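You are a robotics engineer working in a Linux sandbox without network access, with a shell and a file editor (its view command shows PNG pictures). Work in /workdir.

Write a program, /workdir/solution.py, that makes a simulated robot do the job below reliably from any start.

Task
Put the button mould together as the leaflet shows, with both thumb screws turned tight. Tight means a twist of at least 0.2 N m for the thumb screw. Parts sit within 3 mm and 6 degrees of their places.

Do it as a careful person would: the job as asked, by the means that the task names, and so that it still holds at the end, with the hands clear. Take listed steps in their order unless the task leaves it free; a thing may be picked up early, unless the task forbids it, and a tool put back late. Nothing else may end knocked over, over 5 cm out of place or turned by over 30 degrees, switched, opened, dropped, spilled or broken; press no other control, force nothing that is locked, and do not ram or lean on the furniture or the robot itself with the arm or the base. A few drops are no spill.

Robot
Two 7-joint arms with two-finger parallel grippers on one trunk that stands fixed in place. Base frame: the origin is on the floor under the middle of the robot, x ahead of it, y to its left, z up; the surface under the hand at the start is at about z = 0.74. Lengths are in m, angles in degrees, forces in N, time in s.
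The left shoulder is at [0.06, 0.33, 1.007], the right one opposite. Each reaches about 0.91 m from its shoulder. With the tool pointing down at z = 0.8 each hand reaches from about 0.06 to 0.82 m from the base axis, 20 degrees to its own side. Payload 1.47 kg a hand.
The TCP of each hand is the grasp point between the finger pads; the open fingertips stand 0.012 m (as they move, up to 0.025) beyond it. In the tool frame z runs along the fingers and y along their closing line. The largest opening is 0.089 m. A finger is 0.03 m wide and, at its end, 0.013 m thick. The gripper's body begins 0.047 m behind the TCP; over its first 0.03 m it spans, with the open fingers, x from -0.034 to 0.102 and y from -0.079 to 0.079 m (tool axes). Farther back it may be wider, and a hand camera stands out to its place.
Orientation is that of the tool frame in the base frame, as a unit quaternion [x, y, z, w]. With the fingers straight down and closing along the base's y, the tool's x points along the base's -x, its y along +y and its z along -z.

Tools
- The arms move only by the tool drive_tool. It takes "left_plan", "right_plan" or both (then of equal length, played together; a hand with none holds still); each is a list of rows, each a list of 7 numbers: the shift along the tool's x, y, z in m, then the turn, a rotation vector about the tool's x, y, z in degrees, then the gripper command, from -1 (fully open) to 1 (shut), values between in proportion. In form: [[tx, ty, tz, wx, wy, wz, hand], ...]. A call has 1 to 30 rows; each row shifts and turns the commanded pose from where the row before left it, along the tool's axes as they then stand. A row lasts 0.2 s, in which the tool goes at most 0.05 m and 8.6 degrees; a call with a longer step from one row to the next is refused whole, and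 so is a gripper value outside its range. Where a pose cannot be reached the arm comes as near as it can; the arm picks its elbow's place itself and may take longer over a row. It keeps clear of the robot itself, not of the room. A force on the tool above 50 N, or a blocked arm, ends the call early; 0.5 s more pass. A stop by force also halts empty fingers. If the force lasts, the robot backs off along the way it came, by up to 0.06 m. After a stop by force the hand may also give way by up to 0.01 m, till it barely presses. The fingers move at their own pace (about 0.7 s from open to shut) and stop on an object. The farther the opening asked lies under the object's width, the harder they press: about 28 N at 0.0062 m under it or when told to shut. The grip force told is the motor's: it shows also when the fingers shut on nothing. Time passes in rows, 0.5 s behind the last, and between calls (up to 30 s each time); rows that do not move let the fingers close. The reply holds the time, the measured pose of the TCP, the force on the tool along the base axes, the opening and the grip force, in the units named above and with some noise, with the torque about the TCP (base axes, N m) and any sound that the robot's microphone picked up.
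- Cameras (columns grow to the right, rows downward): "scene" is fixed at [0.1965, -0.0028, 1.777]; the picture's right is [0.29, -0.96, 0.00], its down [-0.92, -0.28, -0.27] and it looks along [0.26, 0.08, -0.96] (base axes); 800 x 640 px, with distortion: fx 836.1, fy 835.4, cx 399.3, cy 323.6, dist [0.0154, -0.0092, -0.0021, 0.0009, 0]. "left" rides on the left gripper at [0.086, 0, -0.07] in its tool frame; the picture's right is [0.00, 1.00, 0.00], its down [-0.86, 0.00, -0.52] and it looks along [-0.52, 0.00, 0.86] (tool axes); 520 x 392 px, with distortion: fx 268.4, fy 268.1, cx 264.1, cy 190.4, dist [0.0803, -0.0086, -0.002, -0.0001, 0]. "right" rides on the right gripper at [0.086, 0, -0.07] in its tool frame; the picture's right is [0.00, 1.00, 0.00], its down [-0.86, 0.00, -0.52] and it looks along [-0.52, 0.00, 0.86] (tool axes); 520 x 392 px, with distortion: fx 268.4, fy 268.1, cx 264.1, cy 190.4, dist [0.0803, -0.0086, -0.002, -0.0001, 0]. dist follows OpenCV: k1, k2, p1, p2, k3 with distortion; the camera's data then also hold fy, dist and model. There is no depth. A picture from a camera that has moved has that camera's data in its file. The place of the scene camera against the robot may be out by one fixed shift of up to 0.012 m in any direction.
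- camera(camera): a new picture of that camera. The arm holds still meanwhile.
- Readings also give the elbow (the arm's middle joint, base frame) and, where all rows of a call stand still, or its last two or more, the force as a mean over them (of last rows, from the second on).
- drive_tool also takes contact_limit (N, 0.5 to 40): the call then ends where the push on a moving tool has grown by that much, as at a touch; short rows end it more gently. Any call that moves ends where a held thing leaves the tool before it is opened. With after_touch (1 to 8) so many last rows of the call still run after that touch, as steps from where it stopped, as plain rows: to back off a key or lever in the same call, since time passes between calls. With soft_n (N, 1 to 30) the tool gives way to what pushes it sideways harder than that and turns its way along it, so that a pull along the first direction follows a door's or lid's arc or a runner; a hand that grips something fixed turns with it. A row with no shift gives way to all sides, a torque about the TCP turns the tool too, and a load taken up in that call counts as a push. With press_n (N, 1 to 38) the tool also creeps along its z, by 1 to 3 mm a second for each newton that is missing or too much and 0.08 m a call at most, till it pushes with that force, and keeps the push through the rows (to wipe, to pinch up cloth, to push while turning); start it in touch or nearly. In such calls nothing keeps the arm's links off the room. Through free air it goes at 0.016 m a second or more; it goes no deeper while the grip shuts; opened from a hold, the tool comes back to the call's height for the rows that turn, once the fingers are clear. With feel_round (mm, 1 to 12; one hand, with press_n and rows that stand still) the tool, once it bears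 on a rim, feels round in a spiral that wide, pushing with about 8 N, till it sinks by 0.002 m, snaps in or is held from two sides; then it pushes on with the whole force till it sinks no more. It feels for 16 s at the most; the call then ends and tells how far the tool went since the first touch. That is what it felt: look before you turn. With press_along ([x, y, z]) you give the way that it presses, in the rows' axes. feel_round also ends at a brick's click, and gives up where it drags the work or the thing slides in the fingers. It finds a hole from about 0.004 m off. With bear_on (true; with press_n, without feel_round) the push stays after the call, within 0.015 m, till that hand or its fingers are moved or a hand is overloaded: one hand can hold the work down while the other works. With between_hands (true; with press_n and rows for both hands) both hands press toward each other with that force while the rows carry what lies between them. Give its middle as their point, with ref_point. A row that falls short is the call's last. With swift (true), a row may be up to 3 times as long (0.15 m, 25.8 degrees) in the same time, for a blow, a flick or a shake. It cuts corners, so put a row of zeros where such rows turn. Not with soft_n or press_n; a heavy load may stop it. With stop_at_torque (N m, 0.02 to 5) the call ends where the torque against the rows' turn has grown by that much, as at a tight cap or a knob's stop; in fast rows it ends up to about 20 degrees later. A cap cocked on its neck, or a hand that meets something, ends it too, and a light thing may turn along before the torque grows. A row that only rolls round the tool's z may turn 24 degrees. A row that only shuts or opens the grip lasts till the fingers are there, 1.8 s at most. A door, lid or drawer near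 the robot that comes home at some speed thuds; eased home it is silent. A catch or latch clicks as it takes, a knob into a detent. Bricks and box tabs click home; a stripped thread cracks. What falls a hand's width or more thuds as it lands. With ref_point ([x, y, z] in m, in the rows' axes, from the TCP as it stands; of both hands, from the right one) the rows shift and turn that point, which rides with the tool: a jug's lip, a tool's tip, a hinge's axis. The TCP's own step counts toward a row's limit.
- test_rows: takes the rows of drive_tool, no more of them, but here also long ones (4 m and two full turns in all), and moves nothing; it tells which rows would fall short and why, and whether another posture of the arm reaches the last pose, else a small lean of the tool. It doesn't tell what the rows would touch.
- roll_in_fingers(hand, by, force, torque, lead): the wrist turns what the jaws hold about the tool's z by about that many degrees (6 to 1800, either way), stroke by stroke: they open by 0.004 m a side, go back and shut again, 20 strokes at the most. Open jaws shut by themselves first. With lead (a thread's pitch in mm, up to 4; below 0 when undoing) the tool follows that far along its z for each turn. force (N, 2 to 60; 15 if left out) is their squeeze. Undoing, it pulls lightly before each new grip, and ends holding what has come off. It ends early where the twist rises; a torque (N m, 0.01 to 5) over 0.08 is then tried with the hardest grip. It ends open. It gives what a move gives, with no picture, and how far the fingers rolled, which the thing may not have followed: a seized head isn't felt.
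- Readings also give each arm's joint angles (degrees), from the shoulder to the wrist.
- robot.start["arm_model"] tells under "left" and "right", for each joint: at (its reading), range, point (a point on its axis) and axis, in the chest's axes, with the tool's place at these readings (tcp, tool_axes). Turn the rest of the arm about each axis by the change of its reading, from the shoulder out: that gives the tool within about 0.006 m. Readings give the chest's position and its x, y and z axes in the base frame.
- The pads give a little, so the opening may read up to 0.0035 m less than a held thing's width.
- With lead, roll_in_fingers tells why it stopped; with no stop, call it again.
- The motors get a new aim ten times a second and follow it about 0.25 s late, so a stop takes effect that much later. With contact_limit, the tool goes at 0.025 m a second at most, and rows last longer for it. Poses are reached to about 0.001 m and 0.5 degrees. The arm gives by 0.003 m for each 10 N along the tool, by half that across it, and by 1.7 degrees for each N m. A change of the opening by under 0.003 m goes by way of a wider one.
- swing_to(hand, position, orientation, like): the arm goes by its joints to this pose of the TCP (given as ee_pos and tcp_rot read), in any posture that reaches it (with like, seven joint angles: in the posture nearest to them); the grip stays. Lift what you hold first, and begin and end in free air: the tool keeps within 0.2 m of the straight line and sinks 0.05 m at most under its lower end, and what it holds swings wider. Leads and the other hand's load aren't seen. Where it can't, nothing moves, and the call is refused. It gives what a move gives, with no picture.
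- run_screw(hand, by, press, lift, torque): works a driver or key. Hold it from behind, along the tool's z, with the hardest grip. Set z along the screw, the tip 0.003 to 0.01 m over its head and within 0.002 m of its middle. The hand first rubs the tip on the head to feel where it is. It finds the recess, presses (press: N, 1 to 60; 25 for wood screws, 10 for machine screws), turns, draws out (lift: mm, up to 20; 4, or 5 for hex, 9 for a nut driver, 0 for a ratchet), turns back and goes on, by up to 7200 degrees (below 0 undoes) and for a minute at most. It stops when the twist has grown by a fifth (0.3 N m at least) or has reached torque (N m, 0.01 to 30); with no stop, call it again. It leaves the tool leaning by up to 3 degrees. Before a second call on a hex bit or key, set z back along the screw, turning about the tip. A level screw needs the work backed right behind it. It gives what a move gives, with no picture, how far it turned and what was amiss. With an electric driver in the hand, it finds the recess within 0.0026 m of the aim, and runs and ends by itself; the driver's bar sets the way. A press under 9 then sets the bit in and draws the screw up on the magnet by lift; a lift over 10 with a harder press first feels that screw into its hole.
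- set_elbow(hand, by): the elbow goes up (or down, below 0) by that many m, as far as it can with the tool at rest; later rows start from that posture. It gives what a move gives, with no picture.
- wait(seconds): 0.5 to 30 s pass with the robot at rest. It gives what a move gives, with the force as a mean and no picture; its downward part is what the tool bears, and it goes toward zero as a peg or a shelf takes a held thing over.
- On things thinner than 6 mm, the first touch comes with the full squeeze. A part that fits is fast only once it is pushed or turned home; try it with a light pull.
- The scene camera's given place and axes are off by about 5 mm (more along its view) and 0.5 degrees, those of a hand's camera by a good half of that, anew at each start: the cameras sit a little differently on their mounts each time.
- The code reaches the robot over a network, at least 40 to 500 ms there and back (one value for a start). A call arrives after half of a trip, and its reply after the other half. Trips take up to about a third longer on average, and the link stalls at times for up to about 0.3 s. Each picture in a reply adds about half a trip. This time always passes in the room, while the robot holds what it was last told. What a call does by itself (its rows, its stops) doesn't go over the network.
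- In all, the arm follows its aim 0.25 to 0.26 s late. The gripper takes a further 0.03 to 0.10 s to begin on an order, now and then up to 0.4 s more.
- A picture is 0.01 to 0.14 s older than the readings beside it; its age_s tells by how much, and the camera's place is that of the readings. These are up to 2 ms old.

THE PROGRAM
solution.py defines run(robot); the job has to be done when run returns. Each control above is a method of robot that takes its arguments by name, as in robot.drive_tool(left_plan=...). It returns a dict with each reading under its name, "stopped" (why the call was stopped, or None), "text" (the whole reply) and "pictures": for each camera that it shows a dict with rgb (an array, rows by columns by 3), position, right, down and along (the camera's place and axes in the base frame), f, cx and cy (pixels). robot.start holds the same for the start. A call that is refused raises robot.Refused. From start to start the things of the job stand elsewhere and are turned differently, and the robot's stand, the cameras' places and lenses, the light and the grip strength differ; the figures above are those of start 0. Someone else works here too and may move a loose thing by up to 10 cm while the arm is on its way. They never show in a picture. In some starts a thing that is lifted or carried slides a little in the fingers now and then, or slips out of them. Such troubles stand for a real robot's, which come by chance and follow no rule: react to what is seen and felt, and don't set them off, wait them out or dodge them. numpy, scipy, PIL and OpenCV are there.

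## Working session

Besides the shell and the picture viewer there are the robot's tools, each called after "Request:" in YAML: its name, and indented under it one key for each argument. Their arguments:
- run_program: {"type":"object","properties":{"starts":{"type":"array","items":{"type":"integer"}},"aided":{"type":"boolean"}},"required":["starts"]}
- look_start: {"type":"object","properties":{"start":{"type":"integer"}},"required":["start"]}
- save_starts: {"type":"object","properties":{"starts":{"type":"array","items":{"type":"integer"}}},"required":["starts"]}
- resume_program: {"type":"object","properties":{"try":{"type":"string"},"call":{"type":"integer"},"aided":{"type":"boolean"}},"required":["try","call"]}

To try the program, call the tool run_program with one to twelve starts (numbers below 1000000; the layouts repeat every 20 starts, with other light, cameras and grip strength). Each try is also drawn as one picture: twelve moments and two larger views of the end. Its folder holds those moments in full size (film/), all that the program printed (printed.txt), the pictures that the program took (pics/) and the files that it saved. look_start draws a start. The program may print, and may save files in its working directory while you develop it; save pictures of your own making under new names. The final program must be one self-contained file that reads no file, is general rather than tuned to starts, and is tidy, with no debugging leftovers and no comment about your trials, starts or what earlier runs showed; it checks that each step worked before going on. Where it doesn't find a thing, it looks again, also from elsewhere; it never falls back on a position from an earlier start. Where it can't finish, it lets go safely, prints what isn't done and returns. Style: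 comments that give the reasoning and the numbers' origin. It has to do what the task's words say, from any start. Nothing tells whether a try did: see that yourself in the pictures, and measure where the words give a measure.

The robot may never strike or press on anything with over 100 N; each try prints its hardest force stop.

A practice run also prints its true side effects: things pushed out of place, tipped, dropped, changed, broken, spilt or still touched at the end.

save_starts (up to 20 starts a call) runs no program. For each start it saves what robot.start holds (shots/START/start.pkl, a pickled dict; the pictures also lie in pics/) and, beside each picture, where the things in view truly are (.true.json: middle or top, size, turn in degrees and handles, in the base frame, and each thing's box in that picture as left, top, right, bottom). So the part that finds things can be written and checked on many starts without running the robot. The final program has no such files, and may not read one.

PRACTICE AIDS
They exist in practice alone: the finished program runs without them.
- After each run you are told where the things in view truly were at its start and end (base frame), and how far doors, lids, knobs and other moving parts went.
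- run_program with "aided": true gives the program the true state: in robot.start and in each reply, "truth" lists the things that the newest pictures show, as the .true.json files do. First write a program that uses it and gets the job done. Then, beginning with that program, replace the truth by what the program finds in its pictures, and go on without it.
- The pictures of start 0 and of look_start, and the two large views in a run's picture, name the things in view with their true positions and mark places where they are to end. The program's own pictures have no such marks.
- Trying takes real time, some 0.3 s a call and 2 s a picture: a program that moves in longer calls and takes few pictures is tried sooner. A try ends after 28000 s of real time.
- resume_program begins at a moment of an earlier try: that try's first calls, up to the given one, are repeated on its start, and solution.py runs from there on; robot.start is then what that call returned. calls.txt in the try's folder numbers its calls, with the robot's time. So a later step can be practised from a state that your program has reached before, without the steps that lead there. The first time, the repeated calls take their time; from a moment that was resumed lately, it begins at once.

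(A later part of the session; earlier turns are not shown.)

```bash
cd /workdir; ls; wc -l src/*; cat build.py; cat src/a_base.py src/b_things.py
```

```text
build.py
dev_log.py
dev_truth.py
dev_world.py
fake.py
geo0.py
geo1.py
geo2.py
harness.py
kin0.py
kin1.py
mont.py
pics
probe_work.py
runs
shots
solution.py
src
start0
tmp
   82 src/a_base.py
  136 src/b_things.py
  190 src/c_arm.py
  179 src/d_room.py
  104 src/e_plan.py
  319 src/f_view.py
  116 src/g_find.py
   86 src/h_hands.py
   85 src/i_survey.py
  315 src/j_job.py
 1612 total
import glob,sys
def source(dev=True):
    text=''.join(open(f).read() for f in sorted(glob.glob('/workdir/src/?_*.py')))
    return text if dev else ''.join(l for l in text.splitlines(True) if not l.rstrip().endswith('# DEV'))
def load():
    open('/workdir/tmp/built.py','w').write(source()+'\nNOTES=False\ndef note(*a):\n    if NOTES: print("NOTE",*a)\n'); sys.path.insert(0,'/workdir/tmp')
    import built; return built
if __name__=='__main__':
    dev='dev' in sys.argv
    open('/workdir/solution.py','w').write(source(dev)+(open('/workdir/harness.py').read() if dev else '')+''.join(open(f).read() for f in sys.argv[2:]))
"""Assembles the button mould in the leaflet's order.

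The base is fixed to the bench (step 1). Into it go the four cores (2), the locating pin (3) and
the four pillars (4); the springs go over the pillars (5), the stripper plate over all (6), and
the two thumb screws are turned tight (7).

Both hand cameras are first calibrated on the base's holes. Every part is then found in pictures,
gripped in a way that suits both its place and its seat, felt into the seat and checked there.
Lengths are in m, forces in N; poses are 4 x 4 matrices in the robot's base frame.
"""
import re
from dataclasses import dataclass, replace
from itertools import product

import cv2
import numpy as np
from scipy.ndimage import gaussian_filter1d
from scipy.optimize import least_squares
from scipy.spatial import cKDTree
from scipy.spatial.transform import Rotation

X, Y, Z = np.eye(3)
NOTHING = np.zeros((0, 3))      # an empty cloud of points
BENCH = 0.74                    # the bench top, from the robot's data
SAFE = BENCH + 0.125            # what travels stays above this; the finished mould is 0.12 high


class Trouble(Exception):
    """A step did not work out; the text says what was seen or felt."""


# ---------------------------------------------------------------- poses

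def unit(v):
    return v / np.linalg.norm(v, axis=-1, keepdims=True)


def shift(v):
    pose = np.eye(4)
    pose[:3, 3] = v
    return pose


def turn(axis, degrees):
    pose = np.eye(4)
    pose[:3, :3] = Rotation.from_rotvec(np.radians(degrees) * axis).as_matrix()
    return pose


def nudge(six):
    """The pose given by a shift and a rotation vector in radians."""
    pose = shift(six[:3])
    pose[:3, :3] = Rotation.from_rotvec(six[3:]).as_matrix()
    return pose


def carry(pose, points):
    """Points given in a pose's frame (or in each of a stack of poses), in the outer frame."""
    return points @ np.swapaxes(pose[..., :3, :3], -1, -2) + pose[..., None, :3, 3]


def along(foot, axis):
    """The pose of a round thing: z is its axis, and y lies level."""
    level = np.cross(Z, axis)
    level = unit(level) if np.linalg.norm(level) > 1e-6 else Y
    pose = shift(foot)
    pose[:3, :3] = np.column_stack([np.cross(level, axis), level, axis])
    return pose


def lean_of(pose):
    """Degrees between a pose's z and the vertical."""
    return np.degrees(np.arccos(np.clip(pose[2, 2], -1, 1)))


def apart(a, b):
    """The level distance between two points."""
    return np.hypot(a[0] - b[0], a[1] - b[1])


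inverse = np.linalg.inv
DOWN = turn(Y, 180)             # fingers straight down, closing along y


# ---------------------------------------------------------------- the things
# Sizes were measured in calibrated close-up pictures.

@dataclass(frozen=True, eq=False)
class Kind:
    """A round part. Heights count along its axis from the end that goes in first."""
    name: str
    count: int
    cue: str                    # its colour, see View.colour_cues
    profile: tuple              # (height, radius) from foot to top
    rims: tuple                 # the heights of the rims that show in its outline, its top face last
    width: float                # its diameter where it is gripped
    tips: float                 # how far down the fingertips come when it stands
    pinch: float                # where it is pinched when it lies
    seat: float                 # the height of its foot over the base's face when it is home

    @property
    def length(self):
        return self.profile[-1][0]

    @property
    def face(self):
        return self.rims[-1]

    def radius(self, height):
        return np.interp(height, *np.transpose(self.profile))


CORE = Kind("core", 4, "copper",
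            ((0, .0113), (.0007, .012), (.02, .012), (.0201, .0135), (.053, .0135), (.062, .0115),
             (.0621, .002), (.067, .002)), (.0007, .0201, .053, .062), .027, .029, .038, -.02)
PIN = Kind("locating pin", 1, "copper", ((0, .0044), (.0007, .005), (.059, .005), (.062, .0035)),
           (.0007, .059, .062), .01, .046, .048, -.02)
PILLAR = Kind("pillar", 4, "pale", ((0, .0054), (.0007, .006), (.069, .006), (.076, .0037)),
              (.0007, .069, .076), .012, .04, .052, -.02)
SPRING = Kind("spring", 4, "blue",
              ((0, .0075), (.001, .0095), (.0025, .0104), (.0195, .0104), (.021, .0095), (.022, .0075)),
              (.0025, .0195), .021, .006, .011, 0.)
SCREW = Kind("thumb screw", 2, "black",
             ((0, .0033), (.001, .0038), (.038, .0038), (.0381, .007), (.066, .007), (.0661, .0137),
              (.08, .0137)), (.001, .0381, .0661, .08), .028, .066, .073, -.008)
KINDS = (CORE, PIN, PILLAR, SPRING, SCREW)
SCREW_BY_NECK = replace(SCREW, width=.014, pinch=.047)      # the pads then end 4 mm short of its head
PITCH = .00125                  # of an M8 thread


@dataclass(frozen=True, eq=False)
class Block:
    """A flat thing with holes. Its pose is the middle of its top face, y along its length."""
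    name: str
    half: tuple                 # half its width and length
    top: float                  # the face's height over the bench
    holes: tuple                # (x, y, radius)
    width: float = 0.           # the thickness of its lifting eye


CORE_HOLES = tuple(product((-.024, .024), (-.031, .031)))
PILLAR_HOLES = tuple(product((-.04, .04), (-.066, .066)))
SCREW_HOLES = ((0, -.066), (0, .066))
PIN_HOLES = ((-.044, 0),)
SEATS = {CORE: CORE_HOLES, PIN: PIN_HOLES, PILLAR: PILLAR_HOLES, SPRING: PILLAR_HOLES,
         SCREW: SCREW_HOLES}
RACK_PLACES = tuple((-.028, .047 * k) for k in (-1.5, -.5, .5, 1.5))


def mould_holes(*radii):
    groups = (CORE_HOLES, PILLAR_HOLES, SCREW_HOLES, PIN_HOLES)
    return tuple((x, y, radius) for group, radius in zip(groups, radii) for x, y in group)


BASE = Block("base", (.06, .085), .04, mould_holes(.0121, .00615, .004, .00515))
PLATE = Block("stripper plate", (.056, .082), .022, mould_holes(.014, .0065, .00455, .00575), .008)
RACK = Block("pillar rack", (.052, .095), .018, tuple((.028, y, .0125) for _, y in RACK_PLACES))
STAND = Block("pin block", (.02, .07), .04, ((0, -.05, .005), (0, .05, .005)))
EYE_TOP = .037                  # the lifting eye's top over the plate's face
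PLATE_THICKNESS = .008
PLATE_SEAT = SPRING.length + PLATE_THICKNESS    # the plate's face over the base's, when home
LEAFLET_HALF, LEAFLET_HEIGHT, LEAFLET_LEAN = .215, .28, 28  # it leans back by that many degrees


@dataclass(eq=False)
class Part:
    kind: Kind
    pose: np.ndarray            # at its foot, z along its axis
    score: float = 1.           # how well the picture agreed with it

    def at(self, height):
        return self.pose[:3, 3] + height * self.pose[:3, 2]

    @property
    def middle(self):
        return self.at(self.kind.length / 2)

    @property
    def stands(self):
        return lean_of(self.pose) < 25


def rings(kind, count, step=None):
    """Rings of points round a part, as an array of heights by angles by 3."""
    heights = np.array(kind.profile)[:, 0]
    if step:
        heights = np.union1d(heights, np.arange(0, kind.length, step))
    angles = np.linspace(0, 2 * np.pi, count, endpoint=False)
    circle = np.column_stack([np.cos(angles), np.sin(angles), 0 * angles])
    return kind.radius(heights)[:, None, None] * circle + heights[:, None, None] * Z


def box_points(low, high, step):
    """Points on the top and the sides of a box."""
    ticks = [np.linspace(a, b, int((b - a) / step) + 2) for a, b in zip(low, high)]
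    grid = np.stack(np.meshgrid(*ticks), -1).reshape(-1, 3)
    return grid[(np.isclose(grid[:, :2], low[:2]) | np.isclose(grid[:, :2], high[:2])).any(1)
                | np.isclose(grid[:, 2], high[2])]


# The H-shaped rest on which the plate comes, in the plate's frame.
REST = np.vstack([box_points((-x, y0, -PLATE.top), (x, y1, -PLATE_THICKNESS), .005)
                  for x, y0, y1 in ((.066, -.056, -.046), (.066, .046, .056), (.005, -.046, .046))])


def skin(thing):
    """Points on a thing's surface in its own frame, dense enough to stop a finger."""
    if isinstance(thing, Kind):
        return np.vstack([rings(thing, 16, .004).reshape(-1, 3), thing.length * Z])
    x, y = thing.half
    points = box_points((-x, -y, -thing.top), (x, y, 0), .005)
    if thing is BASE:           # its wider foot and the hose nipples at the back
        return np.vstack([points, box_points((-x - .003, -y - .016, -.04), (x + .003, y + .016, -.02), .005),
                          *(box_points((x, side - .005, -.03), (x + .027, side + .005, -.008), .005)
                            for side in (-.05, .05))])
    if thing is PLATE:
        return np.vstack([points, box_points((-.014, -.004, 0), (.014, .004, EYE_TOP), .005)])
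    return points
```

```bash
cd /workdir; cat src/c_arm.py src/d_room.py
```

```text
# ---------------------------------------------------------------- the arms

WIDEST = 0.089                  # the largest opening
PAD = 0.015                     # half a finger's width


def tip_of(opening):
    """How far the fingertips stand beyond the TCP: they swing on 55 mm links (12 to 25 mm)."""
    return np.sqrt(.055 ** 2 - (opening / 2 - .009) ** 2) - .03


def hand_boxes(narrow, wide):
    """Boxes (low corner, high corner) in the tool frame that hold the hand at these openings."""
    tip, inner, outer = max(tip_of(narrow), tip_of(wide)), narrow / 2, wide / 2
    boxes = [((-.034, -.05, -.15), (.034, .05, -.047)),             # body
             ((.034, -.016, -.115), (.115, .016, -.06))]            # camera and its stalk
    for thick, start, end in ((.007, .012, 0), (.013, .052, .012), (.035, .11, .052)):
        boxes.append(((-PAD, inner, tip - start), (PAD, outer + thick, tip - end)))
        boxes.append(((-PAD, -outer - thick, tip - start), (PAD, -inner, tip - end)))
    return np.array(boxes)


def corners_of(boxes):
    return np.array([corner for box in boxes for corner in product(*box.T)])


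class Arm:
    """One arm: its model, its latest readings and its simple moves."""

    # Joint 3 is held at each of these while the rest is solved; that spans the elbow's freedom.
    ELBOW_TURNS = np.radians([-90, -60, -40, -25, -12, 0, 12, 25, 40, 60, 90])

    # Each joint keeps 8 degrees off its stops and within these bounds. A stretched elbow jerks; and
    # for an arm folded onto itself, swing_to picks another posture and with it an unchecked way.
    HABITS = np.array([(-180, -80, -180, 45, -120, -35, -180), (180, 90, 180, 169, 120, 125, 180)])

    def __init__(self, robot, readings, side):
        self.robot, self.readings, self.side = robot, readings, side
        self.outward = 1 if side == "left" else -1          # the arms mirror each other
        model = robot.start["arm_model"][side]
        chest = shift(robot.start["chest position"])
        chest[:3, :3] = np.transpose(robot.start["chest axes"])
        self.zero = np.radians(model["at"])
        self.limits = np.radians(np.clip(np.add(model["range"], (8, -8)), *self.HABITS[..., None]))
        self.points = carry(chest, np.array(model["point"]))
        self.axes = unit(np.array(model["axis"]) @ chest[:3, :3].T)
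        tool = shift(model["tcp"])
        tool[:3, :3] = Rotation.from_matrix(np.transpose(model["tool_axes"])).as_matrix()
        self.tool = chest @ tool
        picture = robot.start["pictures"][side]
        camera = shift(picture["position"])
        camera[:3, :3] = Rotation.from_matrix(
            np.transpose([picture[axis] for axis in ("right", "down", "along")])).as_matrix()
        self.camera = inverse(self.pose) @ camera       # its given place in the tool frame
        self.mount = np.zeros(6)        # where it truly sits against that
        self.aim = WIDEST               # the opening asked for
        self.resting = self.joints      # the posture in which it waits while the other arm works
        self.load = NOTHING             # the outline of what it holds, in the tool frame

    # -- readings

    def read(self, name):
        return np.array(self.readings[f"{self.side}_{name}"], float)

    @property
    def pose(self):
        pose = shift(self.read("ee_pos"))
        pose[:3, :3] = Rotation.from_quat(self.read("tcp_rot")).as_matrix()
        return pose

    @property
    def joints(self):
        return np.radians(self.read("joint angles"))

    @property
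    def opening(self):
        return float(self.read("opening"))

    # -- model; each takes a stack of postures

    def forward(self, joints):
        """The tool's poses, and a point on each joint's axis with its direction."""
        spin, slide = np.tile(np.eye(3), (len(joints), 1, 1)), np.zeros((len(joints), 3))
        points, axes = [], []
        for point, axis, angle in zip(self.points, self.axes, (joints - self.zero).T):
            points.append(spin @ point + slide)
            axes.append(spin @ axis)
            spin = spin @ Rotation.from_rotvec(angle[:, None] * axis).as_matrix()
            slide = points[-1] - spin @ point
        moved = np.tile(np.eye(4), (len(joints), 1, 1))
        moved[:, :3, :3], moved[:, :3, 3] = spin, slide
        return moved @ self.tool, np.stack(points, 1), np.stack(axes, 1)

    def follow(self, joints, goals, rounds, free=np.ones(7)):
        """Least joint steps toward the goals, as drive_tool takes them; and which got there."""
        for _ in range(rounds):
            poses, points, axes = self.forward(joints)
            twist = Rotation.from_matrix(goals[:, :3, :3] @ np.swapaxes(poses[:, :3, :3], 1, 2))
            error = np.hstack([goals[:, :3, 3] - poses[:, :3, 3], twist.as_rotvec()])
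            effect = np.dstack([np.cross(axes, poses[:, None, :3, 3] - points), axes]) * free[:, None]
            square = np.swapaxes(effect, 1, 2) @ effect + 1e-5 * np.eye(6)
            step = (effect @ np.linalg.solve(square, error[..., None]))[..., 0]
            joints = joints + step / np.maximum(1, abs(step).max(1, keepdims=True) / .4)
        return joints, abs(error).max(1) < 5e-4

    def postures(self, goals):
        """For each goal one posture per elbow turn, as one stack; and which reach their goal."""
        goals = np.repeat(goals, len(self.ELBOW_TURNS), 0)
        wrist = goals[:, :3, 3] - .25 * goals[:, :3, 2] - self.points[0]
        joints = np.tile(np.radians([0., 0, 0, 120, 0, 60, 0]), (len(goals), 1))
        joints[:, 2] = np.resize(self.ELBOW_TURNS, len(goals))
        joints[:, 0] = -self.outward * np.arctan2(wrist[:, 1], wrist[:, 0]) - joints[:, 2]
        poses, _, axes = self.forward(joints)
        joints[:, 6] = np.arctan2((np.cross(poses[:, :3, 1], goals[:, :3, 1]) * axes[:, 6]).sum(1),
                                  (poses[:, :3, 1] * goals[:, :3, 1]).sum(1))
        joints, reached = self.follow(joints, goals, 14, np.array([1., 1, 0, 1, 1, 1, 1]))
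        return (joints + np.pi) % (2 * np.pi) - np.pi, reached

    def within_limits(self, joints):
        return ((joints > self.limits[:, 0]) & (joints < self.limits[:, 1])).all(1)

    def balls(self, joints):
        """Balls that cover the arm from the elbow to the gripper's body: centres and radii.

        Their places were fitted to the arm's outline in pictures. The elbow's housing and the
        forearm's bow both stand out to the arm's own side.
        """
        poses, points, axes = self.forward(joints)
        elbow, wrist = points[:, 3], points[:, 5]
        hinge, bow = self.outward * axes[:, 3], self.outward * axes[:, 5]
        back = axes[:, 4] * np.sign(((elbow - wrist) * axes[:, 4]).sum(1, keepdims=True))
        balls = [(elbow, .05), (elbow + .07 * hinge, .05), (wrist + .3 * back + .045 * hinge, .052),
                 (wrist + .24 * back, .05), (wrist + .18 * back, .048),
                 (wrist + .13 * back + .03 * bow, .04), (wrist + .07 * back + .065 * bow, .036),
                 (wrist + .06 * bow, .046), (wrist, .046), (wrist - .04 * bow, .046)]
        balls += [(poses[:, :3, 3] - k * poses[:, :3, 2], .046) for k in (.28, .24, .2, .16)]
        return np.stack([centre for centre, _ in balls], 1), np.array([r for _, r in balls])

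    # -- moves

    def call(self, control, **arguments):
        reply = getattr(self.robot, control)(**arguments)
        self.readings.update({name: value for name, value in reply.items()
                              if name.startswith(("left_", "right_"))})
        return reply

    def drive(self, steps, **options):
        rows = [[*map(float, step), 1 - 2 * self.aim / WIDEST] for step in steps]
        return self.call("drive_tool", **{f"{self.side}_plan": rows}, **options)

    def line(self, goal, pace=.03, **options):
        """A straight move from the measured pose, `pace` per row. Only a touch asked for may end it."""
        start = self.pose
        way = goal[:3, 3] - start[:3, 3]
        twist = Rotation.from_matrix(start[:3, :3].T @ goal[:3, :3]).as_rotvec(degrees=True)
        if np.linalg.norm(twist) < .25:     # the readings' last digit is 0.11 degrees
            twist = 0 * twist
        count = int(min(30, max(np.linalg.norm(way) / pace, np.linalg.norm(twist) / 8) + 1))
        spins = start[:3, :3] @ Rotation.from_rotvec(
            np.outer(np.arange(count) / count, twist), degrees=True).as_matrix()
        stopped = self.drive([[*(way @ spin / count), *(twist / count)] for spin in spins],
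                             **options)["stopped"]
        if stopped and "contact_limit" not in options:
            raise Trouble(stopped)

    def settle(self, goal, within=.0006, tries=3):
        """Works off what a move left over. Small steps overshoot, so each takes only a share."""
        for _ in range(tries):
            error = goal[:3, 3] - self.pose[:3, 3]
            if np.hypot(*error[:2]) < within and abs(error[2]) < .0012:
                return
            self.line(shift(-error * (.4 if np.linalg.norm(error) < .0015 else .15)) @ goal)

    def rise(self, height, pace=.03, **options):
        self.line(shift(height * Z) @ self.pose, pace, **options)

    def fingers(self, opening):
        self.aim = opening
        self.drive([np.zeros(6)])

    def holds(self, thing):
        """The pads give, so the opening may read 3.5 mm less than a held thing's width."""
        return abs(self.opening - thing.width) < .004

    def swing(self, joints, goal):
        return self.call("swing_to", hand=self.side, position=goal[:3, 3].tolist(),
                         orientation=Rotation.from_matrix(goal[:3, :3]).as_quat().tolist(),
                         like=np.degrees(joints).tolist())["stopped"]


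# ---------------------------------------------------------------- keeping clear

class Room:
    """What is known of the bench, and how much room a hand or an arm has there."""

    def __init__(self, arms):
        self.arms = arms
        self.blocks = {}                # the pose of each flat thing
        self.loose, self.fitted = [], []
        self.plate_is_on = False
        self.rest = NOTHING             # points on the rest on which the plate came
        self.leaflet = None             # the middle of its lower edge, x pointing behind it
        self.front = .2                 # the bench's near edge
        # Until the wall on the left is seen: the left arm's shoulder surely has room to turn.
        self.wall = .45
        self.neighbour = -.45           # where the next workplace begins on the right

    def seat(self, kind, hole):
        return self.blocks[BASE] @ shift((*hole, kind.seat))

    def missing(self, kind):
        return kind.count - sum(part.kind is kind for part in self.loose + self.fitted)

    @property
    def window(self):
        """The corners of the part of the bench where the job's things can be."""
        return (self.front, self.neighbour), (self.front + .6, self.wall)

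    def shapes(self, without=None, parts=True):
        """The leaflet, the next workplace, the blocks and the fitted parts as convex clouds of points."""
        back = LEAFLET_HEIGHT * np.tan(np.radians(LEAFLET_LEAN))
        section = ((0, 0), (back, LEAFLET_HEIGHT), (back + .05, LEAFLET_HEIGHT), (back + .05, 0))
        shapes = [carry(self.leaflet, np.array([(x, side * LEAFLET_HALF, z)
                                                for (x, z), side in product(section, (-1, 1))]))]
        shapes.append(np.array([*product((self.front, self.front + .6), (self.neighbour, self.neighbour - .25),
                                         [BENCH])]))
        shapes += [carry(pose, skin(block)) for block, pose in self.blocks.items() if block is not without]
        return shapes + [carry(part.pose, skin(part.kind)) for part in self.fitted if parts]

    def block_at(self, point):
        """The top one of the blocks that lie under or over a point, if any does."""
        under = [block for block, pose in self.blocks.items()
                 if (abs(carry(inverse(pose), point[None])[0, :2]) < block.half).all()]
        return max(under, key=lambda block: self.blocks[block][2, 3], default=None)

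    def floor_at(self, point):
        block = self.block_at(point)
        return self.blocks[block][2, 3] if block else BENCH

    def cloud(self, without=None, finished=False):
        """Points on everything on the bench, now or once the mould is `finished` but for its screws."""
        blocks, parts = dict(self.blocks), self.loose + self.fitted
        if finished:
            blocks[PLATE] = blocks[BASE] @ shift(PLATE_SEAT * Z)
            parts = [part for part in parts if part.kind is SCREW]
            parts += [Part(kind, self.seat(kind, hole)) for kind in (CORE, PIN, PILLAR) for hole in SEATS[kind]]
        points = [carry(pose, skin(block)) for block, pose in blocks.items() if block is not without]
        points += [carry(part.pose, skin(part.kind)) for part in parts if part is not without]
        return np.vstack([*points, self.rest])

    def free_spots(self, cloud):
        """Places on the bench with room for a hand all round, the handiest first."""
        (x0, y0), (x1, y1) = self.window
        spots = np.array([*product(np.arange(x0 + .08, x1, .02), np.arange(y0 + .1, y1, .02), [BENCH])])
        room = np.minimum(self.gap_to_walls(spots) - .04, cKDTree(cloud[:, :2]).query(spots[:, :2])[0])
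        # Both hands work best about 0.45 ahead and 0.2 to their own side.
        worth = np.minimum(room, .08) - .1 * np.hypot(spots[:, 0] - .45, abs(spots[:, 1]) - .2)
        chosen = []
        for k in np.argsort(-worth):
            if room[k] > .045 and all(apart(spots[k], spot) > .07 for spot in chosen):
                chosen.append(spots[k])
        return chosen[:5]

    def gap_to_walls(self, points):
        """The distance of points from the wall, the next workplace and the leaflet with all behind it."""
        over = points[..., 2] - BENCH - LEAFLET_HEIGHT          # nothing on the bench is taller
        gap = np.minimum(self.wall - points[..., 1], np.maximum(over, points[..., 1] - self.neighbour))
        if self.leaflet is None:        # until it is seen, it may stand anywhere well ahead
            return np.minimum(gap, np.maximum(over, .5 - points[..., 0]))
        x, y, z = np.moveaxis((points - self.leaflet[:3, 3]) @ self.leaflet[:3, :3], -1, 0)
        lean = np.radians(LEAFLET_LEAN)
        faces = [z * np.sin(lean) - x * np.cos(lean), abs(y) - LEAFLET_HALF, over]
        return np.minimum(gap, np.maximum.reduce(faces))

    def arm_gap(self, arm, joints, outline, now=False):
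        """For each posture the least room of the arm, and of `outline` in its tool frame.

        The other arm is taken as it stands `now`, or else as resting.
        """
        centres, radii = arm.balls(joints)
        hand = carry(arm.forward(joints)[0], outline)
        points = np.concatenate([centres, hand], 1)
        radii = np.concatenate([radii, np.zeros(len(outline))])
        gap = self.gap_to_walls(points)
        # The trunk's mast stands just behind the robot's middle.
        gap = np.minimum(gap, np.hypot(points[..., 0] + .05, points[..., 1]) - .1)
        for other in self.arms:
            # Each arm stands on a column that widens at the shoulder.
            x, y, z = np.moveaxis(points - other.points[0], -1, 0)
            column = np.maximum(np.hypot(x, y) - np.where(z > -.1, .1, .07), z - .06)
            first = 7 if other is arm else 0            # its own elbow belongs there
            gap[:, first:] = np.minimum(gap, column)[:, first:]
            if other is not arm:
                posture = (other.joints if now else other.resting)[None]
                theirs, sizes = other.balls(posture)
                theirs = np.vstack([theirs[0], carry(other.forward(posture)[0][0], -.05 * Z[None])])
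                spans = np.linalg.norm(points[:, :, None] - theirs, axis=-1) - np.append(sizes, .12)
                gap = np.minimum(gap, spans.min(2) - .02)
        gap[:, :centres.shape[1]] = np.minimum(gap[:, :centres.shape[1]], centres[..., 2] - SAFE + .02)
        return (gap - radii).min(1)

    def hand_gap(self, poses, boxes, cloud):
        """For each tool pose the least room between the hand and the things on the bench."""
        near = cloud[np.linalg.norm(cloud - poses[:, :3, 3].mean(0), axis=1) < .2]
        middles, halves = boxes.mean(1), np.diff(boxes, axis=1)[:, 0] / 2
        gaps = np.full(len(poses), .05)
        for k, pose in enumerate(poses):
            if len(near):
                beyond = abs(carry(inverse(pose), near)[:, None] - middles) - halves
                gaps[k] = min(.05, np.linalg.norm(np.maximum(beyond, 0), axis=2).min())
        # The bench itself is known to a fraction of a mm, so it gets 3 mm of credit.
        return np.minimum(gaps, carry(poses, corners_of(boxes))[..., 2].min(1) - BENCH + .003)

    def path_is_free(self, arm, postures):
        """Whether swings through these postures keep clear, or as clear as their ends are."""
        outline = np.vstack([corners_of(hand_boxes(arm.opening, arm.opening)), arm.load])
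        path = np.vstack([np.linspace(a, b, int(abs(b - a).max() / .07) + 2)
                          for a, b in zip(postures, postures[1:])])
        gaps = self.arm_gap(arm, path, outline, now=True)
        lowest = carry(arm.forward(path)[0], outline)[..., 2].min(1)
        return (gaps.min() > min(.012, gaps[0], gaps[-1]) - .002
                and lowest.min() > min(SAFE, lowest[0], lowest[-1]) - .008)

    def route(self, arm, goal):
        """Postures to swing through to a goal posture: straight, else by way of open air."""
        start = arm.joints
        if self.path_is_free(arm, [start, goal]):
            return [goal]
        ends = arm.forward(np.array([start, goal]))[0][:, :3, 3]
        high = max(BENCH + .25, ends[:, 2].max())
        spots = [(*ends.mean(0)[:2], high), (.45, .12 * arm.outward, high),
                 (.4, .2 * arm.outward, high + .08), (.5, 0, high + .08)]
        vias, reached = arm.postures(np.array([shift(spot) @ turn(Z, 180) @ DOWN for spot in spots]))
        vias = vias[reached & arm.within_limits(vias)]
        routes = []
        for via in vias:        # the wrist is turned on the way there, on the way on, or in between
            first, last = np.append(via[:6], start[6]), np.append(via[:6], goal[6])
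            routes += [[(first + last) / 2], [first], [last], [first, last]]
        routes.sort(key=lambda route: len(route) * .5
                    + abs(np.diff([start, *route, goal], axis=0)).max(1).sum())
        return next(([*route, goal] for route in routes
                     if self.path_is_free(arm, [start, *route, goal])), None)

    def stances(self, arm, lows, highs, outline, start):
        """Postures at the high poses from which the arm can also go straight to the low ones.

        Gives (cost, index of the pose, posture), best first. The cost counts the joints' way
        from `start`, a low elbow, a twisted wrist and want of room.
        """
        joints, good = arm.postures(highs)
        which = np.repeat(np.arange(len(highs)), len(arm.ELBOW_TURNS))
        good &= arm.within_limits(joints)
        joints, which = joints[good], which[good]
        if not len(joints):
            return []
        lower, good = joints, np.ones(len(joints), bool)
        gap = self.arm_gap(arm, joints, outline)
        for share in (.5, 1):
            lower, reached = arm.follow(lower, (highs + share * (lows - highs))[which], 5)
            good &= reached & arm.within_limits(lower)
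            gap = np.minimum(gap, self.arm_gap(arm, lower, outline))
        good &= (gap > .008) & (abs(lower - joints).max(1) < 1)
        _, points, axes = arm.forward(lower)
        cost = (abs(joints - start) @ (.15, .1, .15, .1, .1, .1, .12) + 3 * axes[:, 3, 2] ** 2
                + .3 * abs(lower[:, 4]) + .15 * abs(lower[:, 2]) + 60 * np.maximum(.03 - gap, 0)
                + 2 * np.maximum(np.radians(65) - lower[:, 3], 0))
        return [(cost[k], which[k], joints[k]) for k in np.argsort(cost) if good[k]]
```

```bash
cd /workdir; cat src/e_plan.py src/h_hands.py
```

```text
# ---------------------------------------------------------------- choosing a grip

DEEP = .010                     # a standing part's axis crosses the pads this far from their tips
EVERY_WAY = np.arange(0, 360, 15)


@dataclass(eq=False)
class Reach:
    """One end of a carry: where the thing is, the tool's pose there and above, and the posture."""
    arm: Arm
    hold: np.ndarray            # the tool's pose in the thing's frame
    thing: np.ndarray
    high: np.ndarray
    joints: np.ndarray
    opening: float              # as wide as the neighbours allow
    cost: float

    @property
    def low(self):
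        return self.thing @ self.hold


def standing_holds(kind):
    """Ways to hold an upright part, each with a penalty. The tool leans only to gain reach."""
    asides = (0, .006, -.006) if kind is PIN else (0,)      # the pin's seat is close to two cores
    for tilt, aside in product((0, 15, -15, 30, -30), asides):
        angle = np.radians(tilt)
        height = kind.tips + DEEP * np.cos(angle) + PAD * abs(np.sin(angle))
        yield (abs(tilt) / 10 + 20 * abs(aside), shift(height * Z) @ turn(Y, tilt) @ DOWN
               @ shift((aside, 0, DEEP - tip_of(kind.width))))


def lying_holds(part, tilts):
    """Ways to hold a lying part with the tool at these angles to its axis, each with a penalty.

    The fingers' lowest corner stays 2 mm over the bench. The part's axis then cuts a chord from
    the pads; the chord's middle is put at the pinch, and a short chord holds badly.
    """
    kind = part.kind
    pad = np.array([(x, 0, tip_of(kind.width) - z)
                    for x, z in product(np.linspace(-PAD, PAD, 61), np.linspace(0, .03, 61))])
    for tilt, flip in product(tilts, (0, 180)):
        hold = shift(kind.pinch * Z) @ turn(Y, -tilt) @ DOWN @ turn(Z, flip)
        points = carry(hold, pad)
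        lowest = points[carry(part.pose, points)[:, 2].argmin(), 0]
        depth = min(kind.width / 2 - .002, .011)
        chord = pad[abs(points[:, 0] - lowest + depth) < .0004]
        length = np.linalg.norm(np.ptp(chord, axis=0))
        yield (abs(tilt - 42) / 15 + 150 * max(0, .015 - length), hold @ shift(-chord.mean(0)))


def best_reach(room, arm, thing, poses, hold, cloud, start, margins, lift):
    """The best of these poses of a thing at which to take or leave it with this hold.

    The hand comes straight down by at least `lift`, its fingers a margin wider than the thing on
    either side. It needs 1.5 mm of room, and less than 6 mm counts against a pose.
    """
    width, lows = thing.width, poses @ hold
    shoulder = np.linalg.norm(lows[:, :3, 3] - .3 * lows[:, :3, 2] - arm.points[0], axis=1)
    poses, lows = poses[shoulder < .8], lows[shoulder < .8]
    if not len(poses):
        return None
    penalties, openings = np.full(len(lows), np.inf), np.zeros(len(lows))
    for rank, margin in enumerate(margins):
        todo = penalties > .4 * rank
        if todo.any():
            boxes = hand_boxes(width, width + 2 * margin)
            gaps = np.min([room.hand_gap(shift(up * Z) @ lows[todo], boxes, cloud)
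                           for up in (0, .03)], axis=0)
            penalty = np.where(gaps > .0015, .4 * rank + 500 * np.maximum(.006 - gaps, 0), np.inf)
            openings[todo] = np.where(penalty < penalties[todo], width + 2 * margin, openings[todo])
            penalties[todo] = np.minimum(penalty, penalties[todo])
    free = np.flatnonzero(penalties < np.inf)
    if not len(free):
        return None
    rise = max(lift, SAFE - poses[0, 2, 3] + (PLATE_THICKNESS if thing is PLATE else 0))
    highs = shift(rise * Z) @ lows[free]
    outline = corners_of(hand_boxes(width, width + 2 * margins[0]))
    found = [Reach(arm, hold, poses[free[k]], highs[k], joints, openings[free[k]],
                   cost + penalties[free[k]])
             for cost, k, joints in room.stances(arm, lows[free], highs, outline, start)]
    return min(found, key=lambda reach: reach.cost, default=None)


def spun(pose, angles=EVERY_WAY):
    """A pose turned about its own axis: a round part looks the same in each of these."""
    return np.array([pose @ turn(Z, angle) for angle in angles])


def plan_carry(room, thing, sources, targets, holds, cloud, arm):
    """The hold that suits both ends of a carry best: a Reach for each, or None."""
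    best, least = None, np.inf
    for penalty, hold in sorted(holds, key=lambda hold: hold[0]):
        if penalty + .5 > least:
            break
        take = best_reach(room, arm, thing, sources, hold, cloud, arm.joints, (.011, .007, .004), .1)
        if take is None or penalty + take.cost > least:
            continue
        leave = best_reach(room, arm, thing, targets, hold, cloud, take.joints, (.004, .0025), .1)
        if leave is not None and penalty + take.cost + leave.cost < least:
            best, least = (take, leave), penalty + take.cost + leave.cost
    return best


# ---------------------------------------------------------------- moving about

class Hands:
    """Both arms, moved only along ways that the room allows."""

    def __init__(self, robot):
        self.robot = robot
        readings = dict(robot.start)
        self.left, self.right = self.arms = [Arm(robot, readings, side) for side in ("left", "right")]
        self.room = Room(self.arms)

    def other(self, arm):
        return self.right if arm is self.left else self.left

    def by_nearness(self, point):
        return sorted(self.arms, key=lambda arm: apart(arm.points[0], point))

    def busy_first(self):
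        return sorted(self.arms, key=lambda arm: -abs(arm.joints - arm.resting).max())

    def look(self, arm):
        return View(arm, self.robot.camera(camera=arm.side)["pictures"][arm.side], self.other(arm))

    def swing(self, arm, joints, goal, halvings=3):
        """One swing. The robot may refuse a long one that it takes in pieces."""
        try:
            stopped = arm.swing(joints, goal)
        except self.robot.Refused as refusal:
            if not halvings:
                raise Trouble(f"the {arm.side} arm refused a swing: {refusal}") from None
            half = (arm.joints + joints) / 2
            self.swing(arm, half, arm.forward(half[None])[0][0], halvings - 1)
            return self.swing(arm, joints, goal, halvings - 1)
        if stopped:
            raise Trouble(f"a swing of the {arm.side} arm was stopped: {stopped}")

    def travel(self, arm, joints, goal):
        """Swings to a posture; tells whether there was a free way."""
        route = self.room.route(arm, joints)
        if route is not None:
            for via in route[:-1]:
                self.swing(arm, via, arm.forward(via[None])[0][0])
            self.swing(arm, joints, goal)
        return route is not None

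    def go(self, reach):
        """Goes to the top of a reach. One hand works at a time, while the other rests."""
        self.rest(self.other(reach.arm))
        if not self.travel(reach.arm, reach.joints, reach.high):
            raise Trouble(f"the {reach.arm.side} arm has no free way")

    def go_to_any(self, arm, poses):
        """Goes to the handiest of these poses; tells whether there was one."""
        poses, outline = np.array(poses), corners_of(hand_boxes(arm.opening, arm.opening))
        found = self.room.stances(arm, poses, poses, outline, arm.joints)[:4]
        if found:
            self.rest(self.other(arm))
        return any(self.travel(arm, joints, poses[k]) for _, k, joints in found)

    def rest(self, arm):
        if abs(arm.joints - arm.resting).max() > .02:
            if not self.travel(arm, arm.resting, arm.forward(arm.resting[None])[0][0]):
                raise Trouble(f"the {arm.side} arm has no free way back")
            arm.resting = arm.joints

    def make_room(self):
        """Draws both hands back to their own sides, above all that may stand on the bench."""
        height = BENCH + LEAFLET_HEIGHT + .06
        for arm in self.arms:
            if arm.pose[2, 3] < height - .03:
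                arm.rise(height - .02 - arm.pose[2, 3])
                arm.resting = arm.joints
        for arm, spot in ((self.right, (.33, -.42, height)), (self.left, (.3, .3, height))):
            if not self.go_to_any(arm, [shift(spot) @ turn(Z, 180) @ DOWN]):
                raise Trouble(f"the {arm.side} arm cannot be drawn back")
            arm.resting = arm.joints

    def look_down(self, arm, x, y, height):
        """A picture from straight above a point, or None if the hand cannot get there."""
        for yaws in ((180,), (150, 210), (120, 240, 90, 270, 0)):
            cameras = [shift((x, y, BENCH + height)) @ turn(Z, yaw) @ DOWN @ turn(Z, 90) for yaw in yaws]
            if self.go_to_any(arm, np.array(cameras) @ inverse(arm.camera)):
                return self.look(arm)
        return None
```

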